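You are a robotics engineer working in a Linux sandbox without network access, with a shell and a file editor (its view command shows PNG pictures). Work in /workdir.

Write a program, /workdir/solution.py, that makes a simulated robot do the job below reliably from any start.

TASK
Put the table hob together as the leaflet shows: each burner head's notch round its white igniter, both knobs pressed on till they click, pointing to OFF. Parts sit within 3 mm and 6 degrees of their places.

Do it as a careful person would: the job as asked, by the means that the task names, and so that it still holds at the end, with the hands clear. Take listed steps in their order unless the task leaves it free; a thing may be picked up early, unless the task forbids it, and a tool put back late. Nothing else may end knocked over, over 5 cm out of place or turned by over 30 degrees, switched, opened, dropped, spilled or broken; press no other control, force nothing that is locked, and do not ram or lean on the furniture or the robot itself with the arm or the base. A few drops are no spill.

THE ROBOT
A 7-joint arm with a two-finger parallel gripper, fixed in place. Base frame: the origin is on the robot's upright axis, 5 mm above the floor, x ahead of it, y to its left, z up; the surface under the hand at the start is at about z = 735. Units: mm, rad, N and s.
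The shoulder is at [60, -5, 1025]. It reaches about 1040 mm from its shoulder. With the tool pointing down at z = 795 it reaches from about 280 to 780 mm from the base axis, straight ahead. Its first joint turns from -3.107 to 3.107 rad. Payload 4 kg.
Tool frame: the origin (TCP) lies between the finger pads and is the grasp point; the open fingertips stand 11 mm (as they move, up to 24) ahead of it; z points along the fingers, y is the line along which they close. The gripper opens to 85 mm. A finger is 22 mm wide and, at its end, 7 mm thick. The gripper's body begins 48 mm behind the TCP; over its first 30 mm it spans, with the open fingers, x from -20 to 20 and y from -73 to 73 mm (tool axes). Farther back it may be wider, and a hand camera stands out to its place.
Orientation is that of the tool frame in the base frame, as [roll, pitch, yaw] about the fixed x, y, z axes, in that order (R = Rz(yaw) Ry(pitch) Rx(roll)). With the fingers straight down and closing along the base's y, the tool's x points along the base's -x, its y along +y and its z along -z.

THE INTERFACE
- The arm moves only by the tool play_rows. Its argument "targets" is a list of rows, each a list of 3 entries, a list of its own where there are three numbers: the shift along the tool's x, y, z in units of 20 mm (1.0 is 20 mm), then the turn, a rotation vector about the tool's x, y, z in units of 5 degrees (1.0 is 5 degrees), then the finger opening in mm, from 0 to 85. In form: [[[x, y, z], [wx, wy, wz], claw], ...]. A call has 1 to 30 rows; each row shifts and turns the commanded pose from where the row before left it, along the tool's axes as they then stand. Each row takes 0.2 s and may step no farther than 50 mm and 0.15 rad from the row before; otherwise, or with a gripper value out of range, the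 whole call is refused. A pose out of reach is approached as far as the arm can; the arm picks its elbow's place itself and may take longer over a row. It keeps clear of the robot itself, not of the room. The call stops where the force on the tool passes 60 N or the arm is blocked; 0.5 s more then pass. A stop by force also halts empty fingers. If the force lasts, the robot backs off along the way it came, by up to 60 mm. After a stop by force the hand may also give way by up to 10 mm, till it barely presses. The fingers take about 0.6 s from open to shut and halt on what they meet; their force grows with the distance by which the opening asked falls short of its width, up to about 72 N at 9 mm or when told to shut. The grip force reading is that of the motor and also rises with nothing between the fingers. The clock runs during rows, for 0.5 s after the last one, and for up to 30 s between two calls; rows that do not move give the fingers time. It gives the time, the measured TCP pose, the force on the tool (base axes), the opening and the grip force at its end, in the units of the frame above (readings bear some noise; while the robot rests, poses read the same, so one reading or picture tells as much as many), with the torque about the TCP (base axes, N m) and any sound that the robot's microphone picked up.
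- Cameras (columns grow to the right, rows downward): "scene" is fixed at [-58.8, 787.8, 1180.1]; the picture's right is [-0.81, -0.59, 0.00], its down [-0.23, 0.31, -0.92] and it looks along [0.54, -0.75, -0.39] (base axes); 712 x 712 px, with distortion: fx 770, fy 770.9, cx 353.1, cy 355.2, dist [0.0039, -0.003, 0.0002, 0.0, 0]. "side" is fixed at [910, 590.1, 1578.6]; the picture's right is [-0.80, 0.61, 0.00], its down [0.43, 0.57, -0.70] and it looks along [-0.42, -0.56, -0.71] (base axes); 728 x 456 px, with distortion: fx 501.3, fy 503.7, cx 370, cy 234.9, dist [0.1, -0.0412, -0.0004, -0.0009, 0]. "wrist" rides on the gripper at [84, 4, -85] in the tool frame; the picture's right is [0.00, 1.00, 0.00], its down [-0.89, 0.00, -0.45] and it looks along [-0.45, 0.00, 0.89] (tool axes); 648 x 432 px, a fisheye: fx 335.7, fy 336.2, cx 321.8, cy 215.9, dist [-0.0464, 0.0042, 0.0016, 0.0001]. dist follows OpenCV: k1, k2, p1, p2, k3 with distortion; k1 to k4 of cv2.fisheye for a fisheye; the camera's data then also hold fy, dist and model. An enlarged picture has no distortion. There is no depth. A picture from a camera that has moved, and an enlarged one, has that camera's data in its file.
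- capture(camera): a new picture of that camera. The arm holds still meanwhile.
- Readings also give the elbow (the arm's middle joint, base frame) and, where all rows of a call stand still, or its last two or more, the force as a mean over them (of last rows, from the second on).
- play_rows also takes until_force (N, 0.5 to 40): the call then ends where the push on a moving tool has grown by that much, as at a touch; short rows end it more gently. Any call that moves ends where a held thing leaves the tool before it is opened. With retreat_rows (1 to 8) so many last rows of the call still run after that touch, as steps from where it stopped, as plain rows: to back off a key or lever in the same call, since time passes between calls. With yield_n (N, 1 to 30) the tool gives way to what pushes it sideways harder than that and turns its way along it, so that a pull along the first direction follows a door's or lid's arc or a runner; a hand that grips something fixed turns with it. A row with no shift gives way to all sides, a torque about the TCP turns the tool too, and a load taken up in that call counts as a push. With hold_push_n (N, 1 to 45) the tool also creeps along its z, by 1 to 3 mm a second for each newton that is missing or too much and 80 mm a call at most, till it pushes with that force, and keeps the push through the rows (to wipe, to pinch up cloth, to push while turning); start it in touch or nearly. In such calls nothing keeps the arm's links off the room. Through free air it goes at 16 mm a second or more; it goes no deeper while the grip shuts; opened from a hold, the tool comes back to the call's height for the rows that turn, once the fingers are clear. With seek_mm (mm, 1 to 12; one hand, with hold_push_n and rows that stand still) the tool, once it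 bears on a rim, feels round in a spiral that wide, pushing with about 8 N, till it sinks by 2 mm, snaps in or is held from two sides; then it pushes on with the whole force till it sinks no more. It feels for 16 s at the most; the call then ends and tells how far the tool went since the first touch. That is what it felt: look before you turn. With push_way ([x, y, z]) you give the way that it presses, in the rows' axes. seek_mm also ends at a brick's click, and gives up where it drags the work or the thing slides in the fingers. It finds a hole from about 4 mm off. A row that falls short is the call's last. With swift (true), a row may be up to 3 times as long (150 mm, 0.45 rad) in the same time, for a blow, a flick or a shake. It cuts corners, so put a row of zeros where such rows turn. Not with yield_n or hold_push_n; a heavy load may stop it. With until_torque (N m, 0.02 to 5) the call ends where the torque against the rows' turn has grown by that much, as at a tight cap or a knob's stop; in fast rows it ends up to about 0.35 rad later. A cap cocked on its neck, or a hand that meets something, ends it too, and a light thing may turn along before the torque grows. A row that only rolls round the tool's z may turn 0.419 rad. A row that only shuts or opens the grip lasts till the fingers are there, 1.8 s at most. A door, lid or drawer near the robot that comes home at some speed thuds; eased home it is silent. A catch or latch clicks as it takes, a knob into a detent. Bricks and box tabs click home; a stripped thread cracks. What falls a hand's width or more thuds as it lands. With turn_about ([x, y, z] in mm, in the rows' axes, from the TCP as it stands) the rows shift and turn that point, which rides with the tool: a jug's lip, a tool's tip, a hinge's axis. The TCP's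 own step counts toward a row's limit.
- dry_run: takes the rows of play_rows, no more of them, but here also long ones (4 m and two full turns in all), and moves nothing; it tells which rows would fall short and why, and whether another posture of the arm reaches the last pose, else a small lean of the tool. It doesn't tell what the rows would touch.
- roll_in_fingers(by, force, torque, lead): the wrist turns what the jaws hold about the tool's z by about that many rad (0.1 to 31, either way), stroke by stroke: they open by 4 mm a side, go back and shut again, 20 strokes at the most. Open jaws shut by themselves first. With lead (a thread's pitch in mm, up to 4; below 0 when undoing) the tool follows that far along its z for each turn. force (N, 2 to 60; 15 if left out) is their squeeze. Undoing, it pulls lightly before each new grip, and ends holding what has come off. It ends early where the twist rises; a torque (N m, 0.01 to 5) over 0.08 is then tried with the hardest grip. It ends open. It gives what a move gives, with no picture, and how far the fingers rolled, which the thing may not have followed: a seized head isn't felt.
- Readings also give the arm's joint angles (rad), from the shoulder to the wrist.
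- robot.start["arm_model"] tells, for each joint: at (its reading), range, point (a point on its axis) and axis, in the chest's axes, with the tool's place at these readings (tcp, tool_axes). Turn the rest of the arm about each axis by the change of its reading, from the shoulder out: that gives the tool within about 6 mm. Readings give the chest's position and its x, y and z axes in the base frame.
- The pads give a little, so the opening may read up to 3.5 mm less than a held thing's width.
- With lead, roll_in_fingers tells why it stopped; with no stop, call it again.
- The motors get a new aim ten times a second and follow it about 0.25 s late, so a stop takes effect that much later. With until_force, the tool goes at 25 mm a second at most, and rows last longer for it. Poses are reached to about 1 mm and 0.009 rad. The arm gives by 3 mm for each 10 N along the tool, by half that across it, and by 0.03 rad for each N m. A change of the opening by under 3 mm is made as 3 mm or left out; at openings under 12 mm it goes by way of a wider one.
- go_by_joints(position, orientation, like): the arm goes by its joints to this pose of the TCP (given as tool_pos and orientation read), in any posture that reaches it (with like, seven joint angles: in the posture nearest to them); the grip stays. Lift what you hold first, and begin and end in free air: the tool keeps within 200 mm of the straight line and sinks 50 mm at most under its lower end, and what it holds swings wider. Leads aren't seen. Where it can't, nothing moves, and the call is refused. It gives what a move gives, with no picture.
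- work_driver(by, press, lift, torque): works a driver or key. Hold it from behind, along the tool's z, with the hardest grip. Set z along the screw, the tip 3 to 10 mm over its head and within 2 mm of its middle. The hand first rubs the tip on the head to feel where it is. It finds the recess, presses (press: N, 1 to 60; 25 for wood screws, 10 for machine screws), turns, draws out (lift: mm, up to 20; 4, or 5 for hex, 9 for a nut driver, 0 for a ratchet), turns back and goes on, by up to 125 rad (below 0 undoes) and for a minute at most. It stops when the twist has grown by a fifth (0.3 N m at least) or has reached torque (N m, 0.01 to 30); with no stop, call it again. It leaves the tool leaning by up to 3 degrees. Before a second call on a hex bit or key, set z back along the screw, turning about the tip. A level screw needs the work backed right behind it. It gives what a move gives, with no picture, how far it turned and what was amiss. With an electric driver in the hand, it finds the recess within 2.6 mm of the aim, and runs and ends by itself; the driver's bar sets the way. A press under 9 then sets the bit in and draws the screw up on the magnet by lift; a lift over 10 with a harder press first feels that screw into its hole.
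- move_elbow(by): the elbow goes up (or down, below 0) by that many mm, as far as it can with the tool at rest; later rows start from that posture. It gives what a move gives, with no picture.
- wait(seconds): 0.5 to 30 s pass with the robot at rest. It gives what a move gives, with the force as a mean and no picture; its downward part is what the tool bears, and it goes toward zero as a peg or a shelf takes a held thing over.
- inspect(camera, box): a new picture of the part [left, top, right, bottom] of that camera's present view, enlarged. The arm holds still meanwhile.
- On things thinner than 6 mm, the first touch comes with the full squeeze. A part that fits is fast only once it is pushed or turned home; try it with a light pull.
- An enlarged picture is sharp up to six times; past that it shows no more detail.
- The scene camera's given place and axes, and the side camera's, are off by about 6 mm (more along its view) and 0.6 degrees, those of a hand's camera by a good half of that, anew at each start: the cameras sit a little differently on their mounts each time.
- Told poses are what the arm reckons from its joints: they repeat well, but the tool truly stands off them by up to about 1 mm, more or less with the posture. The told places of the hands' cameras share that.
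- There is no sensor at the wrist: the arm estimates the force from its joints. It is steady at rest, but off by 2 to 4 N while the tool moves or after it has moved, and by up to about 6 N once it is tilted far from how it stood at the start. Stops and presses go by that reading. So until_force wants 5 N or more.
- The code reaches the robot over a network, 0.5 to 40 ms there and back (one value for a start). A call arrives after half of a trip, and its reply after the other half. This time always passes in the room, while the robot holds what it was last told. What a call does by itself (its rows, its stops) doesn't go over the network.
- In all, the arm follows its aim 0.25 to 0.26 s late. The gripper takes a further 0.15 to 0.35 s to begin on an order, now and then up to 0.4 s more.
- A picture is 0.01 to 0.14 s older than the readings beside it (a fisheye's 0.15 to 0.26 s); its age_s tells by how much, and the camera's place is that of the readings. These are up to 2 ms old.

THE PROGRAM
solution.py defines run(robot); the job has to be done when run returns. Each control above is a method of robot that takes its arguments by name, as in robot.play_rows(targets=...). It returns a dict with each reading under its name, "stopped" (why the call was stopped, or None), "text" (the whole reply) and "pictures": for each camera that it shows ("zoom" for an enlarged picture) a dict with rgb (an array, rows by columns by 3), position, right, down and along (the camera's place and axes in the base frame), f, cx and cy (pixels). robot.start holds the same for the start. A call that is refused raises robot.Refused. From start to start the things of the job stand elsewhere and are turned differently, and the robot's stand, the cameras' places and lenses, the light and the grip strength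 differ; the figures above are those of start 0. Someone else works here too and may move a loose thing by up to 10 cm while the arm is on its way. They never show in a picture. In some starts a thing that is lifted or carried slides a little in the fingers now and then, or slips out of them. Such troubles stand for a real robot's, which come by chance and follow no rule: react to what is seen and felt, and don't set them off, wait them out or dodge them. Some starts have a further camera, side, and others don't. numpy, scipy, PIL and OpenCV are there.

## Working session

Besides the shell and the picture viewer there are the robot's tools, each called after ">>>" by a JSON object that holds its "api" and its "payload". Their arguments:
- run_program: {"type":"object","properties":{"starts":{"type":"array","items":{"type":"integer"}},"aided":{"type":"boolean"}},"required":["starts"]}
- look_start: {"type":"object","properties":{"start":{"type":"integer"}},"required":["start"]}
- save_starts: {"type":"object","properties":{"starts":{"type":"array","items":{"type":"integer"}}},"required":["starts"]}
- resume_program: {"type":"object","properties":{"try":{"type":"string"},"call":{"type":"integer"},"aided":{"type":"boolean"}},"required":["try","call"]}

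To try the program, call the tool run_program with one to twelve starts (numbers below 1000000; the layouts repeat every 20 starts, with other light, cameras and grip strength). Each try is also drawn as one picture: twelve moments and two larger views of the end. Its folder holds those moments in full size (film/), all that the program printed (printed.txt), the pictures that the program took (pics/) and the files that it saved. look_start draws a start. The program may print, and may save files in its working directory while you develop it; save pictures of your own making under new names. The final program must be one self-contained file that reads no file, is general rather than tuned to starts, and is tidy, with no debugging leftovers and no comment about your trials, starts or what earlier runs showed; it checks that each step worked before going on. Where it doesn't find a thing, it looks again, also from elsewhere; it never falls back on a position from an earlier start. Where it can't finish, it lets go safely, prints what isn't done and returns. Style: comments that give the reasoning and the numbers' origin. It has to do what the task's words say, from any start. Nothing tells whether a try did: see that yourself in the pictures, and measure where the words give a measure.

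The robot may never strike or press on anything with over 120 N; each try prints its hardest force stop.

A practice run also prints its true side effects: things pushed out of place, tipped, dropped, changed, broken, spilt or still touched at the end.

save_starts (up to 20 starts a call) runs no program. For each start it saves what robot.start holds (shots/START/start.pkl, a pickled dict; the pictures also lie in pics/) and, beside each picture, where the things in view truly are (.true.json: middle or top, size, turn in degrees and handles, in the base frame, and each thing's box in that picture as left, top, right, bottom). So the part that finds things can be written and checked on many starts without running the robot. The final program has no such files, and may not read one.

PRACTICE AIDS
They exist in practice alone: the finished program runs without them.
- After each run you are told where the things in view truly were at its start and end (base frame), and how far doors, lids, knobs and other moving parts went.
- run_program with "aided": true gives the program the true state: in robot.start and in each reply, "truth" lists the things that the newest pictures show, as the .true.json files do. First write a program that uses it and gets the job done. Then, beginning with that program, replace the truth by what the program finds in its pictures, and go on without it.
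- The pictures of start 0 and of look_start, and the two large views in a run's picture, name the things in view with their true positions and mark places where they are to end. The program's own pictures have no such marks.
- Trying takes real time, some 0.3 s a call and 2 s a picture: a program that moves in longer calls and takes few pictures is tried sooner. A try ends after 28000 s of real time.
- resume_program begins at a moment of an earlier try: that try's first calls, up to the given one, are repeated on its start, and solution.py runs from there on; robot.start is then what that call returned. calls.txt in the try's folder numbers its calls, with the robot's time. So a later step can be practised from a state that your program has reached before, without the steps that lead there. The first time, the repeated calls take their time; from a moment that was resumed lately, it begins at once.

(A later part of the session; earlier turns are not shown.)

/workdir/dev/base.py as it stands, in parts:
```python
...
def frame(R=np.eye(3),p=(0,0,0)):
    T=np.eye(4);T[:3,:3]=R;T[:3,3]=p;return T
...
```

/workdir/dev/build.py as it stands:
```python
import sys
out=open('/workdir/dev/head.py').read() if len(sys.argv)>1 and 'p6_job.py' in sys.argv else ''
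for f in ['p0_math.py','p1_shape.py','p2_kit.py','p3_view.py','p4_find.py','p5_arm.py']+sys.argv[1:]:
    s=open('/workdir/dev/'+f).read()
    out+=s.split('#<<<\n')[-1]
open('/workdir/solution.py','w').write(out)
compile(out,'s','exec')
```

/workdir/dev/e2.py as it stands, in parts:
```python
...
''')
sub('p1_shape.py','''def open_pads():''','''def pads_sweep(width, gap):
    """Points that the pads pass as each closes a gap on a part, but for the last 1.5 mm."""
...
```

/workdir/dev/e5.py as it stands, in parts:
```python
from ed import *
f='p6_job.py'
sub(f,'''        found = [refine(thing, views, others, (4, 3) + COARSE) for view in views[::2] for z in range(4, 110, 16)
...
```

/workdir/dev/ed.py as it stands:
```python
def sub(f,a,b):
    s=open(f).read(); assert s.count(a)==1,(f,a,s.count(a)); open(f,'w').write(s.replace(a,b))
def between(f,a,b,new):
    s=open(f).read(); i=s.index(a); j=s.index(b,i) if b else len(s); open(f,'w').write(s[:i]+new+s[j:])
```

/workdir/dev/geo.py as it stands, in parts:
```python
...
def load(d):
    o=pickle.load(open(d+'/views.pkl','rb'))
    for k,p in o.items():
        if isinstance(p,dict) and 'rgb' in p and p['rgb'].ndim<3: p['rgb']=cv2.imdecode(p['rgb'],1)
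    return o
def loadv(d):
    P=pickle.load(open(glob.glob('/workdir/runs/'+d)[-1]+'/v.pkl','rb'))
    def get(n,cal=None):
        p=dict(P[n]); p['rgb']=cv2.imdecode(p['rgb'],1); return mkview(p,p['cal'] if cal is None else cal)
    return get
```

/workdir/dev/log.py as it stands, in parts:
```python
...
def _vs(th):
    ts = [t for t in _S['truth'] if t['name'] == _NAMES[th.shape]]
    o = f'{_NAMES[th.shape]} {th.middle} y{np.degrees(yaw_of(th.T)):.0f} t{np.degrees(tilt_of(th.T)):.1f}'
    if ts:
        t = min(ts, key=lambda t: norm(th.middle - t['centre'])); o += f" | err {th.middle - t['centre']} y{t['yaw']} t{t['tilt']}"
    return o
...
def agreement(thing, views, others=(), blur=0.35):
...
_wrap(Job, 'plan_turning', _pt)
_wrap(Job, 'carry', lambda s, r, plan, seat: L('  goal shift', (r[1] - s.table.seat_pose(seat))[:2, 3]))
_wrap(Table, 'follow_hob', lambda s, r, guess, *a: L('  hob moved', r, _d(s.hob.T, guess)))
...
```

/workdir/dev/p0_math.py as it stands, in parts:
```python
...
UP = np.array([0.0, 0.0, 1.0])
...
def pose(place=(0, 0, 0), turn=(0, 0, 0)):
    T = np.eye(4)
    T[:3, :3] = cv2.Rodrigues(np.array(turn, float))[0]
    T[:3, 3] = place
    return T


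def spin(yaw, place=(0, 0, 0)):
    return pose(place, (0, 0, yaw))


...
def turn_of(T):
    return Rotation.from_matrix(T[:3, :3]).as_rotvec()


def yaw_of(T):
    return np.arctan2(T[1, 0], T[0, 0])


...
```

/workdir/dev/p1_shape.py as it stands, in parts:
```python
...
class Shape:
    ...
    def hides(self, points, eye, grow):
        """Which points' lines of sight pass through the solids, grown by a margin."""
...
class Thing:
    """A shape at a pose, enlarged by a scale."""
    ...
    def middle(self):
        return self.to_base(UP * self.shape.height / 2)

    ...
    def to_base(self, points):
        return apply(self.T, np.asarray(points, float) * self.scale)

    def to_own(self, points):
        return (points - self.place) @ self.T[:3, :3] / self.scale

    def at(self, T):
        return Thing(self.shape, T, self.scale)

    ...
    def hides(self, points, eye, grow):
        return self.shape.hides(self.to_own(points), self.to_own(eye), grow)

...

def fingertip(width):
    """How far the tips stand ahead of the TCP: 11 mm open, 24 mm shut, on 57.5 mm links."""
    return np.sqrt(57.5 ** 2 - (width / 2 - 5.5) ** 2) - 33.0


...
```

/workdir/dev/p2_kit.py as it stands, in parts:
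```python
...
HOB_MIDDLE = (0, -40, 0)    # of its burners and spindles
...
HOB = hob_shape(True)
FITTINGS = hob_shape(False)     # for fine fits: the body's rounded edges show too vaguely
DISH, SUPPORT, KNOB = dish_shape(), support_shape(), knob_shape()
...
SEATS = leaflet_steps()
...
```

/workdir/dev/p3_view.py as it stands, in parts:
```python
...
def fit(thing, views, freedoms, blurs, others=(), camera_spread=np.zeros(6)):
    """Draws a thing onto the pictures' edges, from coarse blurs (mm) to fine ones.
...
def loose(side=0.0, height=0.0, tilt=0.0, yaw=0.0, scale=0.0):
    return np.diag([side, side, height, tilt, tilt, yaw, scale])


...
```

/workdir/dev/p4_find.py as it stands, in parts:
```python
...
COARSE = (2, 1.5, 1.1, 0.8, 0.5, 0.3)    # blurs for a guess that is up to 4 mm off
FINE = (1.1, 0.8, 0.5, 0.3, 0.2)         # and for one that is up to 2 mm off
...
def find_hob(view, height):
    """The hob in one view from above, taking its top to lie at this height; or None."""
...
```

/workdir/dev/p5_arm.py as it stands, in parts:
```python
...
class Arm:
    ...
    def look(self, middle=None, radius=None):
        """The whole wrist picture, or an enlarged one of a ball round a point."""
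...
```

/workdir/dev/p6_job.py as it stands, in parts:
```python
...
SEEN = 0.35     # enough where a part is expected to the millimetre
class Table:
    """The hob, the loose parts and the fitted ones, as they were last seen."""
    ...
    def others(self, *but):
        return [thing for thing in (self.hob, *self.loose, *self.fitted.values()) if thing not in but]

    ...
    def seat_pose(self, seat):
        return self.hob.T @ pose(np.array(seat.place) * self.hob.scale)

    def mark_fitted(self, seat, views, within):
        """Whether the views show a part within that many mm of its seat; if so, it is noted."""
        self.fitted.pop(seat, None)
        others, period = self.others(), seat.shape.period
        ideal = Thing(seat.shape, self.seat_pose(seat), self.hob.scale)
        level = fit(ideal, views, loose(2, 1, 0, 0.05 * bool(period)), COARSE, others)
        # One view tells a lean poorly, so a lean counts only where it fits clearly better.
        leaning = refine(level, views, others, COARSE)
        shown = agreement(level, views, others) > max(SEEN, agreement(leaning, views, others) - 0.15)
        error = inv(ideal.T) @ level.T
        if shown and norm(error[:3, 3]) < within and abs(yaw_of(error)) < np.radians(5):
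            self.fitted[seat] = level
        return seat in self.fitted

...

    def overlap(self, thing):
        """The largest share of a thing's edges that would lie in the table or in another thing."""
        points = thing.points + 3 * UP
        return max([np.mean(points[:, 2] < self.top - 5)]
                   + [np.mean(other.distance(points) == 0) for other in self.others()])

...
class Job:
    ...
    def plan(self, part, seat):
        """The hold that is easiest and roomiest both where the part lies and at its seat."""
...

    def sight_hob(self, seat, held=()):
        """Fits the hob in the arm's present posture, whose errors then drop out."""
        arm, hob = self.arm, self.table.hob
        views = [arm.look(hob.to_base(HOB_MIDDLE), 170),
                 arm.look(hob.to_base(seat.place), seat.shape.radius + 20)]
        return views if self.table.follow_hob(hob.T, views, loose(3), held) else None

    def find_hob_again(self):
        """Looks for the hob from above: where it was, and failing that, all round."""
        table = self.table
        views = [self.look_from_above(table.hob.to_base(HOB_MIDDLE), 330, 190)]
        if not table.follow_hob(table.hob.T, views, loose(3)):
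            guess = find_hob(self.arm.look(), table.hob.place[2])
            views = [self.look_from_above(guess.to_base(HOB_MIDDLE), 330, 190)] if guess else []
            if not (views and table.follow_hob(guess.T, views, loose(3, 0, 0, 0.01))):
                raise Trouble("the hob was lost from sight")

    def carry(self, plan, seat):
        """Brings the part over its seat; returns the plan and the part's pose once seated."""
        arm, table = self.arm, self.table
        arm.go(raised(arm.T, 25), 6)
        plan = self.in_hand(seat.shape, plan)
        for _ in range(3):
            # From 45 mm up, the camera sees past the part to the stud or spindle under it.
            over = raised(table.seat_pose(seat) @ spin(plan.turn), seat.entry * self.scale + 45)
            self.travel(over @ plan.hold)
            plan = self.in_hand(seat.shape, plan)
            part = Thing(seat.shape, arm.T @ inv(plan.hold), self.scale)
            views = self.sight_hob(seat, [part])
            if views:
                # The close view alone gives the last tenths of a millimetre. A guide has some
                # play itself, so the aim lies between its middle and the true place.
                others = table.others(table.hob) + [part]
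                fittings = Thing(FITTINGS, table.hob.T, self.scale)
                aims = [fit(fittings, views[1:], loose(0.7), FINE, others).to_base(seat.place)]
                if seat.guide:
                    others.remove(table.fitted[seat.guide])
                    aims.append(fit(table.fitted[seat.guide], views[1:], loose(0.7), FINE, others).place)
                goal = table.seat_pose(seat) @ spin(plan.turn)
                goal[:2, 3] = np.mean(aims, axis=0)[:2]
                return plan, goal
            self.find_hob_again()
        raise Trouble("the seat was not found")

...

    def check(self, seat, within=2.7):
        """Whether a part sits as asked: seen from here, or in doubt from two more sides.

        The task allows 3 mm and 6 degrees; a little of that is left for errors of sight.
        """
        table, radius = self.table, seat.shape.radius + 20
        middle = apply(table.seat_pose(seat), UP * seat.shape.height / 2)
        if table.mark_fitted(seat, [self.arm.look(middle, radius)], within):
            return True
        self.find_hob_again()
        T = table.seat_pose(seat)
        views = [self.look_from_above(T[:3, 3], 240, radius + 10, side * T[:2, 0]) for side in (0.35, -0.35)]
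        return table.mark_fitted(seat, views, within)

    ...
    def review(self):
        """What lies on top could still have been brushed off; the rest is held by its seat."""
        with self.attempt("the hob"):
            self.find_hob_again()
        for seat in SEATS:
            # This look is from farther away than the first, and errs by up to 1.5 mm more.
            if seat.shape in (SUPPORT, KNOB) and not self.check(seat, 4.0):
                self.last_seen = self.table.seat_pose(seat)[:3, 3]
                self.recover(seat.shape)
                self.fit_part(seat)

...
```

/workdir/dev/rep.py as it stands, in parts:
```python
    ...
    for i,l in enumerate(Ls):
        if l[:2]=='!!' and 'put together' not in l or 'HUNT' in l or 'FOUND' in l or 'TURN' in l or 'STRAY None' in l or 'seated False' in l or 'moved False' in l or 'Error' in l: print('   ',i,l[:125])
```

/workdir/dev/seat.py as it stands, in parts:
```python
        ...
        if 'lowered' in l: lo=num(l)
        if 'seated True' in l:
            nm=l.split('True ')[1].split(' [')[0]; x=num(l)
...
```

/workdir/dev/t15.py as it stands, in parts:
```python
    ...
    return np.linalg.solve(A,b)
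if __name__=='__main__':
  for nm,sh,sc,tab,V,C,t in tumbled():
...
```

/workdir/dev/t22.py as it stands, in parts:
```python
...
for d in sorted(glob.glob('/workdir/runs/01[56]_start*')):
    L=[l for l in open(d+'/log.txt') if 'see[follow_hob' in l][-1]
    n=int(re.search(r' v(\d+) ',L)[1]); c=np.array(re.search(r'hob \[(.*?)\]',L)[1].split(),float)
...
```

View /workdir/pics/o.jpg

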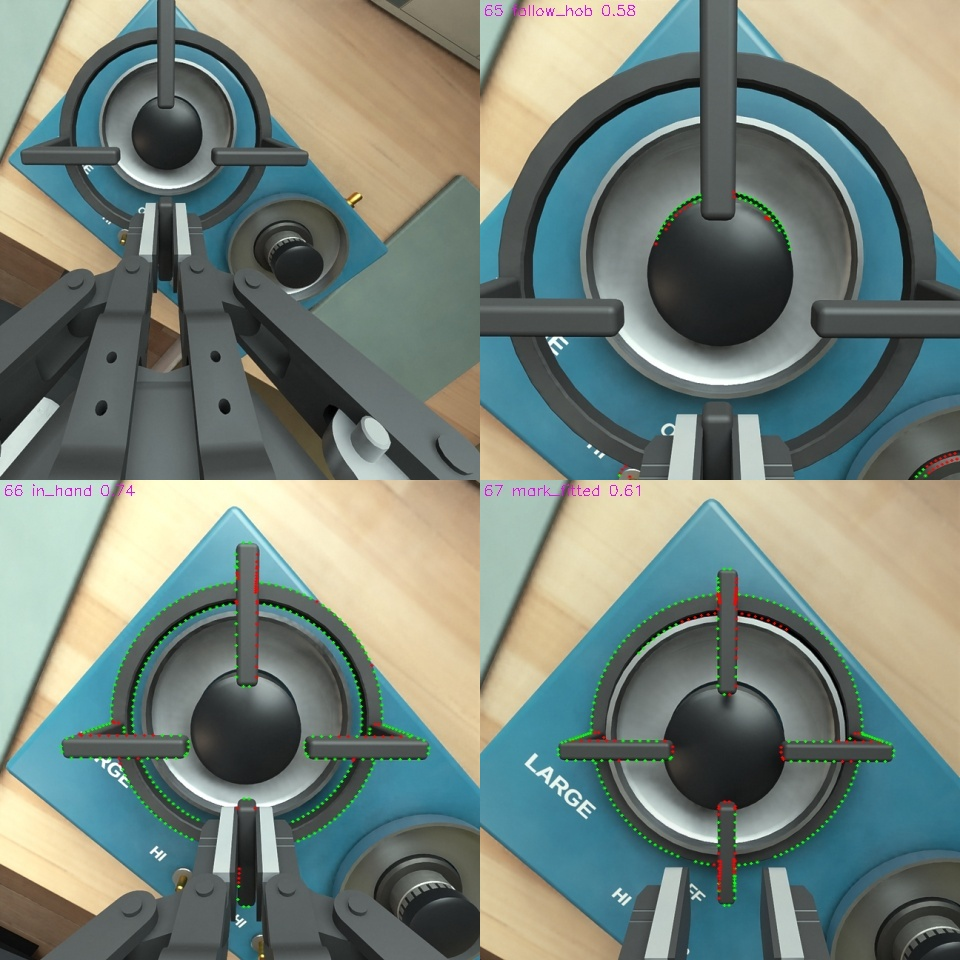

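```bash
cd /workdir/dev; export OMP_NUM_THREADS=1 OPENBLAS_NUM_THREADS=1; mkdir -p bak17; cp p?_*.py bak17/; cat > e6.py <<'E'
from ed import *
sub('p1_shape.py','''def fingertip(width):''','''class Assembly:
    """Things that hang together and are fitted as one shape; their poses are in its frame."""

    black = False

    def __init__(self, members):
        self.members = members

    def seen_from(self, eye):
        samples = []
        for member in self.members:
            own, out, outline = member.shape.seen_from(member.to_own(eye))
            place, shown = member.to_base(own), np.ones(len(own), bool)
            for other in self.members:
                if other is not member:
                    shown &= ~other.hides(place, eye, -0.35)
            samples.append((place[shown], out[shown] @ member.T[:3, :3].T, outline[shown]))
        return [np.concatenate(column) for column in zip(*samples)]


def fingertip(width):''')
f='p6_job.py'
sub(f,'''    def mark_fitted(self''','''    def landmarks(self):
        """The hob's fittings as one thing with the fitted parts, which hide more and more of them."""
        hob = self.hob
        parts = [Thing(part.shape, pose(hob.to_own(part.place), turn_of(inv(hob.T) @ part.T)))
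                 for part in self.fitted.values()]
        return Thing(Assembly([Thing(FITTINGS, pose()), *parts]), hob.T, hob.scale)

    def mark_fitted(self''')
E
python3 e6.py; cat > t25.py <<'E'
import re,sys
from geo import *
from p6_job import *
vec=lambda l,k=0:np.array(re.findall(r'\[([-\d. ]+)\]',l)[k].split(),float)
def replay(d):
    g=loadv(d); Ls=open('/workdir/runs/'+d+'/log.txt').read().split('\n')
    l=[l for l in Ls if 'see[follow_hob' in l][0]; V=[g(n) for n in range(1,16)]
    hob=find_hob(g(0,V[-1].picture['cal'] if 0 else g(20).picture['cal']),vec(l)[2]-11.3); cal=g(20).picture['cal']; V=[g(n,cal) for n in range(1,16)]
    hob=fit(Thing(FITTINGS,hob.T,hob.scale),V,loose(5,5,.003,.02,.03),(3,)+COARSE+(.2,)); hob=Thing(HOB,hob.T,hob.scale); sc=hob.scale
    t=Table(hob); ref=hob.T.copy(); out=[]; last=None; review=False
    for i,l in enumerate(Ls):
        if l[:2]=='==': seat=[s for s in SEATS if s.name in l][0]
        if 'see[in_hand' in l: held=Thing(seat.shape,spin(np.radians(float(re.search(r'\] y(-?\d+)',l)[1])),vec(l)-UP*seat.shape.height*sc/2),sc)
        if 'see[follow_hob' in l and 'goal shift' in Ls[i+2]:
            n=int(re.search(r' v(\d+) ',l)[1]); W=[g(n-1),g(n)]
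            s=fit(t.landmarks(),W,loose(3),COARSE,[held]); a=agreement(s,W,[held]); s2=fit(s,W[1:],loose(.7),FINE,[held])
            t.fitted={k:p.at(s2.T@inv(t.hob.T)@p.T) for k,p in t.fitted.items()}; t.hob=t.hob.at(s2.T)
            row=[vec(l)[:2]-hob.middle[:2],(s.T-ref)[:2,3],(s2.T-ref)[:2,3],a]
        if 'see[mark_fitted' in l: n=int(re.search(r' v(\d+) ',l)[1])
        if 'seated True' in l:
            st=[s for s in SEATS if s.name in l][0]; rev=st in t.fitted; old=t.fitted.pop(st,None); v=g(n)
            ideal=Thing(st.shape,t.seat_pose(st),sc)
            p=fit(ideal,[v],loose(2,1,0,.05*bool(st.shape.period)),COARSE,t.others())
            p0=fit(ideal,[v],loose(2,0,0,.05*bool(st.shape.period)),COARSE,t.others())
            h=fit(t.landmarks(),[v],loose(1),COARSE,[p]); e1=(inv(ideal.T)@p.T)[:2,3]; e2=(h.to_own(p.place)-st.place)[:2]*sc; e3=(h.to_own(p0.place)-st.place)[:2]*sc
            t.fitted[st]=old or p.at(t.hob.T@inv(h.T)@p.T)
            out.append((SEATS.index(st)+4*rev,*row,vec(l)[:2],e1,e2,e3,agreement(h,[v],[p])))
    return out
if __name__=='__main__':
    R={}
    for d in sys.argv[2:]: R[d]=replay(d)
    pickle.dump(R,open(f'/tmp/rp{sys.argv[1]}.pkl','wb'))
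E
python3 t25.py 0 017_start4{0,1,2,3,4} & python3 t25.py 1 017_start4{5,6,7,8,9}; wait; cat > t26.py <<'E'
import pickle,numpy as np
np.set_printoptions(suppress=True,precision=1,linewidth=200,floatmode='fixed',sign=' ')
R={**pickle.load(open('/tmp/rp0.pkl','rb')),**pickle.load(open('/tmp/rp1.pkl','rb'))}
for d in ('017_start41','017_start46'):
    for r in R[d]: print(d[-2:],*[round(x,2) if np.isscalar(x) else x for x in r])
np.set_printoptions(precision=2)
for i in range(14):
    A=[r for o in R.values() for r in o if r[0]==i]
    print(i,'rms',np.array([np.sqrt(np.mean([r[k]@r[k] for r in A])) for k in (1,2,3,5,6,7,8)]),'amin %.2f %.2f'%(min(r[4] for r in A),min(r[9] for r in A)))
for k in (5,6,7,8): print('review vs first',k,[round(float(np.sqrt(np.mean([np.sum((o[i][k]-o[i+4][k])**2) for o in R.values()]))),2) for i in range(6,10)])
E
python3 t26.py
```

```text
41 0 [ 0.1 -0.1] [ 0.2 -0.1] [ 0.2 -0.2] 0.64 [ 1.0 -0.6] [ 1.0 -0.5] [ 1.0 -0.5] [ 0.6 -0.5] 0.71
41 1 [-0.3 -0.1] [-0.2 -0.3] [-0.3 -0.1] 0.64 [ 0.4  0.4] [ 0.4  0.4] [ 0.1  0.2] [ 0.4  0.3] 0.64
41 2 [ 0.7 -0.0] [ 0.8 -0.0] [ 0.8 -0.0] 0.7 [ 0.5 -0.6] [ 0.4 -0.5] [ 0.4 -0.3] [ 0.4 -0.3] 0.83
41 3 [-0.5 -0.5] [-0.5 -0.5] [-0.6 -0.6] 0.7 [ 0.0 -0.4] [ 0.1 -0.3] [-0.1 -0.4] [-0.3 -0.5] 0.84
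41 4 [ 0.6 -0.1] [ 0.6 -0.1] [ 0.6 -0.1] 0.6 [-0.1 -0.5] [-0.2 -0.5] [-0.2 -0.6] [-0.1 -0.8] 0.73
41 5 [-0.4 -0.6] [-0.4 -0.6] [-0.5 -0.6] 0.66 [-0.1 -0.4] [ 0.0 -0.3] [ 0.0 -0.1] [-0.2 -0.4] 0.75
41 6 [ 1.3  0.3] [ 0.6  0.3] [ 0.6  0.2] 0.65 [ 0.2 -0.9] [ 0.7 -0.4] [ 0.7 -0.3] [ 0.7 -0.3] 0.77
41 7 [-0.5 -0.4] [-0.5 -0.3] [-0.5 -0.4] 0.72 [-1.3  1.8] [-1.2  1.8] [-1.2  1.6] [-1.2  1.6] 0.71
41 8 [ 0.0  0.4] [-0.1  0.3] [ 0.1  0.4] 0.62 [-0.2  0.1] [-0.2  0.0] [-0.0 -0.5] [-0.0 -0.1] 0.25
41 9 [-0.2  0.1] [-0.1  0.1] [-0.1  0.1] 0.64 [-0.1  0.2] [-0.1  0.1] [ 0.1  0.1] [ 0.1  0.5] 0.19
41 10 [-0.2  0.1] [-0.1  0.1] [-0.1  0.1] 0.64 [ 1.9  0.7] [ 0.9 -0.2] [ 0.5 -0.1] [ 0.6 -0.1] 0.6
41 11 [-0.2  0.1] [-0.1  0.1] [-0.1  0.1] 0.64 [-0.3  2.4] [-1.2  1.5] [-1.4  1.6] [-1.4  1.6] 0.6
41 12 [-0.2  0.1] [-0.1  0.1] [-0.1  0.1] 0.64 [ 1.1  0.7] [ 0.2 -0.2] [ 0.2 -0.1] [ 0.1 -0.1] 0.05
41 13 [-0.2  0.1] [-0.1  0.1] [-0.1  0.1] 0.64 [ 1.3  0.6] [ 0.4 -0.3] [ 0.4 -0.3] [ 0.4 -0.4] 0.0
46 0 [ 0.5  0.4] [ 0.5  0.5] [ 0.5  0.2] 0.7 [ 0.4  0.8] [ 0.2  0.7] [-0.3  0.6] [-0.3  0.6] 0.67
46 1 [ 0.5 -0.3] [ 0.6 -0.2] [ 0.6 -0.2] 0.7 [-0.3  0.0] [-0.2  0.0] [ 0.3 -0.0] [ 0.2  0.0] 0.66
46 2 [ 0.3  0.3] [ 0.4  0.2] [ 0.3  0.2] 0.67 [ 0.4 -0.6] [ 0.3 -0.7] [ 0.1 -0.8] [ 0.0 -0.7] 0.84
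46 3 [ 0.1 -0.7] [ 0.3 -0.5] [ 0.1 -0.6] 0.63 [-0.2 -0.0] [-0.2  0.0] [ 0.1  0.0] [ 0.2  0.1] 0.79
46 4 [ 0.3  0.3] [ 0.5  0.2] [ 0.4  0.1] 0.62 [ 0.3 -0.2] [ 0.2 -0.3] [ 0.2 -0.5] [ 0.1 -0.4] 0.84
46 5 [ 0.3 -0.6] [ 0.4 -0.5] [ 0.3 -0.6] 0.63 [-0.2  0.3] [-0.2  0.4] [-0.2  0.4] [-0.2  0.3] 0.79
46 6 [ 2.0  0.4] [ 0.5 -0.0] [ 0.5 -0.1] 0.75 [ 0.2  0.5] [-0.6  1.8] [-0.7  1.9] [-0.7  1.9] 0.8
46 7 [ 0.0 -0.3] [ 0.4 -0.1] [ 0.4 -0.2] 0.66 [-0.3 -0.5] [-0.2 -0.8] [-0.3 -0.8] [-0.3 -0.8] 0.69
46 8 [ 0.0  0.1] [ 0.4  0.3] [-0.0  0.1] 0.65 [ 0.4 -0.4] [ 0.4 -0.4] [ 0.4 -0.4] [ 0.4 -0.3] 0.0
46 9 [ 0.1  0.3] [ 0.4  0.0] [-0.0 -0.3] 0.63 [ 1.0 -0.2] [ 0.4 -0.2] [ 0.3 -0.4] [ 0.3 -0.4] 0.0
46 10 [ 0.1  0.3] [ 0.4  0.0] [-0.0 -0.3] 0.63 [-0.3  2.2] [-1.0  2.2] [-0.3  1.8] [-0.4  1.9] 0.68
46 11 [ 0.1  0.3] [ 0.4  0.0] [-0.0 -0.3] 0.63 [-0.1 -0.6] [-0.8 -0.6] [-0.4 -1.0] [-0.3 -0.9] 0.64
46 12 [ 0.1  0.3] [ 0.4  0.0] [-0.0 -0.3] 0.63 [ 0.3 -0.3] [-0.4 -0.3] [-0.4 -0.3] [-0.4 -0.3] 0.0
46 13 [ 0.1  0.3] [ 0.4  0.0] [-0.0 -0.3] 0.63 [ 0.5 -0.2] [-0.2 -0.2] [-0.6 -0.7] [-0.5 -0.7] 0.3
0 rms [ 0.30  0.29  0.31  0.76  0.72  0.70  0.71] amin 0.60 0.65
1 rms [ 0.34  0.35  0.35  0.77  0.74  0.72  0.84] amin 0.63 0.61
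2 rms [ 0.48  0.48  0.49  0.56  0.50  0.52  0.51] amin 0.60 0.79
3 rms [ 0.44  0.42  0.45  0.57  0.57  0.54  0.61] amin 0.58 0.79
4 rms [ 0.47  0.50  0.51  0.79  0.70  0.74  0.69] amin 0.58 0.73
5 rms [ 0.49  0.48  0.51  0.52  0.56  0.62  0.65] amin 0.56 0.75
6 rms [ 1.11  0.42  0.41  0.81  1.13  1.17  1.18] amin 0.65 0.77
7 rms [ 0.46  0.48  0.49  0.99  0.99  0.95  0.95] amin 0.60 0.69
8 rms [ 0.33  0.34  0.34  0.39  0.33  0.37  0.45] amin 0.58 0.00
9 rms [ 0.35  0.32  0.35  0.46  0.31  0.31  0.48] amin 0.59 0.00
10 rms [ 0.35  0.32  0.35  1.49  1.42  1.08  1.14] amin 0.59 0.60
11 rms [ 0.35  0.32  0.35  1.02  1.10  0.99  0.98] amin 0.59 0.60
12 rms [ 0.35  0.32  0.35  0.78  0.35  0.29  0.32] amin 0.59 0.00
13 rms [ 0.35  0.32  0.35  0.85  0.34  0.43  0.43] amin 0.59 0.00
review vs first 5 [1.33, 0.74, 0.85, 0.88]
review vs first 6 [0.52, 0.48, 0.52, 0.4]
review vs first 7 [0.24, 0.16, 0.4, 0.49]
review vs first 8 [0.15, 0.09, 0.46, 0.56]
```

```bash
cd /workdir/dev; awk '/== right pan/,/== left knob/' ../runs/017_start41/log.txt | tail -17 | cut -c1-130; cat > t27.py <<'E'
import re,glob,sys,numpy as np
np.set_printoptions(suppress=True,precision=1,linewidth=200,floatmode='fixed',sign=' ')
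vec=lambda l,k=0:np.array(re.findall(r'\[([-\d., ]+)\]',l)[k].replace(',',' ').split(),float)
for d in sorted(glob.glob(f'/workdir/runs/{sys.argv[1]}_*')):
    for l in open(d+'/log.txt'):
        if l[:2]=='==': on='pan' in l
        if 'plan w' in l: pl=l.split()[3]
        if 'goal shift' in l: gs=vec(l)
        if 'see[in_hand' in l: ih=vec(l); tl=l.split(' t')[-1].split()[0]
        if 'slid' in l: sl=vec(l)
        if 'lowered' in l: lo=vec(l)
        if 'see[mark' in l: mk=vec(l)
        if 'seated True' in l and on and 'pan' in l: print(d[-2:],pl.rjust(3),'shift',gs,'tilt',tl,'low',lo[:3],'moved',(mk-ih)[:2],'err',vec(l)[:2])
E
python3 t27.py 017
```

```text
    #440 play_rows {'until_force': 15} z=931.8 F=[-0.5, -1.3, -2.7] w=8.3 g=78.4  
  see[in_hand] ov66 v90 a=0.61 pan support [584.2 202.9 892.4] y45 t0.6
  slid(part frame) [-0.1 -0.2  0.2  0.5 -0.3 -0.1]
  see[follow_hob] ov67 v92 a=0.55 table hob [514.4 268.4 814.5] y-44 t0.0
  hob moved True [-0.8 -1.7  0.   0.  -0.  -0. ]
  goal shift [0.1 0.1]
    #445 play_rows {'until_force': 15} z=897.0 F=[0.1, -1.1, -4.0] w=8.3 g=78.4  
  see[in_hand] ov68 v93 a=0.65 pan support [582.9 202.7 856.8] y46 t0.3
  slid(part frame) [ 0.2  0.1 -0.2  0.1 -0.1 -0. ]
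    off [ 0.1  0.4  0.3 -0.1 -0.  -0.2] 
    #456 play_rows {'until_force': 9} z=872.5 F=[0.3, 0.0, -1.0] w=8.3 g=77.9  
  lowered [-0.  -0.7 -0.1  0.6  0.  -0.2]
    #458 play_rows {} z=871.3 F=[0.9, -0.2, 0.5] w=22.1 g=0.1  
  see[mark_fitted] ov69 v94 a=0.61 pan support [582.4 204.6 832.8] y-44 t0.0
  see[mark_fitted] ov70 v94 a=0.62 pan support [582.3 204.7 832.9] y-44 t0.2
  seated True right pan support [-1.3  1.8  0.1  0.  -0.   0.4]
== left knob call 461 t=986
40  11 shift [-0.4 -0.3] tilt 0.4 low [-0.4  0.2  0.3] moved [ 0.2 -0.5] err [ 0.7 -0.4]
40  11 shift [-0.1  0.3] tilt 0.2 low [ 0.1 -0.3  0.1] moved [-0.3  0.0] err [-0.5  0.1]
41  11 shift [-0.3 -0.5] tilt 0.2 low [-0.4  0.4 -0.0] moved [-0.4  0.2] err [ 0.2 -0.9]
41   6 shift [ 0.1  0.1] tilt 0.3 low [-0.0 -0.7 -0.1] moved [-0.6  2.0] err [-1.3  1.8]
42  11 shift [ 0.4  0.1] tilt 0.3 low [ 0.5 -0.3  0.0] moved [ 0.5  0.3] err [-0.3  0.9]
42  11 shift [ 0.2  0.1] tilt 0.1 low [-0.3 -0.1  0.6] moved [-0.3  0.2] err [ 0.4  0.5]
43  11 shift [-0.2 -0.5] tilt 0.1 low [ 0.4 -0.3  0.2] moved [-1.0  0.1] err [-0.2 -0.3]
43  17 shift [ 0.4  0.3] tilt 0.3 low [ 0.0 -0.1  0.2] moved [-0.7  0.4] err [-0.8  0.5]
44  11 shift [ 0.6  0.2] tilt 0.3 low [ 0.5 -0.3  0.4] moved [-0.6  1.0] err [-0.9  0.6]
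44  29 shift [ 0.3 -0.5] tilt 0.4 low [-0.9 -0.0  0.0] moved [ 0.0 -0.4] err [ 0.3  0.1]
45  11 shift [-0.2 -0.5] tilt 0.0 low [-0.6 -0.3 -0.1] moved [-0.8  0.3] err [-0.3 -1.1]
45   6 shift [ 0.0 -0.5] tilt 0.4 low [ 0.2 -0.8 -0.1] moved [-0.7 -0.6] err [ 0.0 -0.3]
46  11 shift [-0.5 -0.5] tilt 0.1 low [ 0.7  0.1  0.9] moved [ 1.5  0.4] err [ 0.2  0.5]
46  17 shift [ 0.2 -0.1] tilt 0.3 low [-0.1 -0.4  0.2] moved [-0.4  0.4] err [-0.3 -0.5]
47  11 shift [ 0.1  0.1] tilt 0.1 low [ 0.3  0.3  0.1] moved [ 0.9  0.1] err [ 0.1  0.3]
47  23 shift [ 0.5 -0.1] tilt 0.5 low [-0.1  0.2  0.9] moved [ 0.6 -0.7] err [ 0.7  0.4]
48  17 shift [ 0.1 -0.2] tilt 0.2 low [-0.2  0.0 -0.1] moved [ 0.1 -0.8] err [ 0.7  0.1]
48  23 shift [-0.2 -0.4] tilt 0.2 low [-0.2 -0.2  0.4] moved [-1.1 -0.9] err [ 0.4 -1.0]
49  11 shift [-0.1 -0.1] tilt 0.1 low [ 0.7 -0.1  0.6] moved [ 0.3 -0.3] err [ 0.8  0.2]
49  17 shift [ 0.1  0.2] tilt 0.4 low [ 0.3  0.2 -0.3] moved [ 1.8 -0.3] err [-0.0  1.0]
```

```bash
cd /workdir/dev; cat > e7.py <<'E'
from ed import *
f='p6_job.py'
between(f,'''        error = inv(ideal.T) @ level.T
''','    def overlap(','''        # Against the hob as these same views show it, the arm's errors drop out.
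        self.follow_hob(self.hob.T, views, loose(1), [level])
        error = inv(self.seat_pose(seat)) @ level.T
        if shown and norm(error[:3, 3]) < within and abs(yaw_of(error)) < np.radians(5):
            self.fitted[seat] = level
        return seat in self.fitted

    def follow_hob(self, guess, views, freedoms, others=()):
        """Fits the hob anew and moves the fitted parts with it; False if it doesn't show."""
        seen = fit(self.landmarks().at(guess), views, freedoms, COARSE, others)
        if agreement(seen, views, others) < SEEN:
            return False
        change = seen.T @ inv(self.hob.T)
        self.fitted = {seat: part.at(change @ part.T) for seat, part in self.fitted.items()}
        self.hob = self.hob.at(seen.T)
        return True

''')
between(f,'    def sight_hob(','    def find_hob_again','''    def sight_seat(self, seat, part):
        """Where the seat shows from the arm's present posture, whose errors so drop out; or None."""
        arm, table = self.arm, self.table
        views = [arm.look(table.hob.to_base(HOB_MIDDLE), 170),
                 arm.look(table.hob.to_base(seat.place), seat.shape.radius + 20)]
        if not table.follow_hob(table.hob.T, views, loose(3), [part]):
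            return None
        # The close view alone gives the last tenths of a millimetre.
        if not seat.guide:
            fittings, others = Thing(FITTINGS, table.hob.T, self.scale), table.others(table.hob)
            return fit(fittings, views[1:], loose(0.7), FINE, others + [part]).to_base(seat.place)
        # A guide has some play itself, so the aim lies between its middle and the true place.
        guide = table.fitted[seat.guide]
        guide = fit(guide, views[1:], loose(0.7), FINE, table.others(guide) + [part])
        return (guide.place + table.hob.to_base(seat.place)) / 2

''')
between(f,'''            part = Thing(seat.shape, arm.T @ inv(plan.hold), self.scale)
            views = self.sight_hob''','''                return plan, goal''','''            aim = self.sight_seat(seat, Thing(seat.shape, arm.T @ inv(plan.hold), self.scale))
            if aim is not None:
                goal = table.seat_pose(seat) @ spin(plan.turn)
                goal[:2, 3] = aim[:2]
''')
sub(f,'def check(self, seat, within=2.7):','def check(self, seat, within=2.4):')
sub(f,'''            # This look is from farther away than the first, and errs by up to 1.5 mm more.
            if seat.shape in (SUPPORT, KNOB) and not self.check(seat, 4.0):''','''            # These have passed a closer look, so here the task's whole 3 mm are allowed.
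            if seat.shape in (SUPPORT, KNOB) and not self.check(seat, 3.0):''')
sub('log.py',"    ts = [t for t in _S['truth']","    if isinstance(th.shape, Assembly): th = Thing(HOB, th.T, th.scale)\n    ts = [t for t in _S['truth']")
sub('rep.py'," or 'moved False' in l","")
E
python3 e7.py; python3 build.py p6_job.py log.py; grep -n 'def mark_fitted' -A20 p6_job.py; grep -n 'def find_hob_again' -A11 p6_job.py
```

```text
48:    def mark_fitted(self, seat, views, within):
49-        """Whether the views show a part within that many mm of its seat; if so, it is noted."""
50-        self.fitted.pop(seat, None)
51-        others, period = self.others(), seat.shape.period
52-        ideal = Thing(seat.shape, self.seat_pose(seat), self.hob.scale)
53-        level = fit(ideal, views, loose(2, 1, 0, 0.05 * bool(period)), COARSE, others)
54-        # One view tells a lean poorly, so a lean counts only where it fits clearly better.
55-        leaning = refine(level, views, others, COARSE)
56-        shown = agreement(level, views, others) > max(SEEN, agreement(leaning, views, others) - 0.15)
57-        # Against the hob as these same views show it, the arm's errors drop out.
58-        self.follow_hob(self.hob.T, views, loose(1), [level])
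59-        error = inv(self.seat_pose(seat)) @ level.T
60-        if shown and norm(error[:3, 3]) < within and abs(yaw_of(error)) < np.radians(5):
61-            self.fitted[seat] = level
62-        return seat in self.fitted
63-
64-    def follow_hob(self, guess, views, freedoms, others=()):
65-        """Fits the hob anew and moves the fitted parts with it; False if it doesn't show."""
66-        seen = fit(self.landmarks().at(guess), views, freedoms, COARSE, others)
67-        if agreement(seen, views, others) < SEEN:
68-            return False
520:    def find_hob_again(self):
521-        """Looks for the hob from above: where it was, and failing that, all round."""
522-        table = self.table
523-        views = [self.look_from_above(table.hob.to_base(HOB_MIDDLE), 330, 190)]
524-        if not table.follow_hob(table.hob.T, views, loose(3)):
525-            guess = find_hob(self.arm.look(), table.hob.place[2])
526-            views = [self.look_from_above(guess.to_base(HOB_MIDDLE), 330, 190)] if guess else []
527-            if not (views and table.follow_hob(guess.T, views, loose(3, 0, 0, 0.01))):
528-                raise Trouble("the hob was lost from sight")
529-
530-    def carry(self, plan, seat):
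531-        """Brings the part over its seat; returns the plan and the part's pose once seated."""
```

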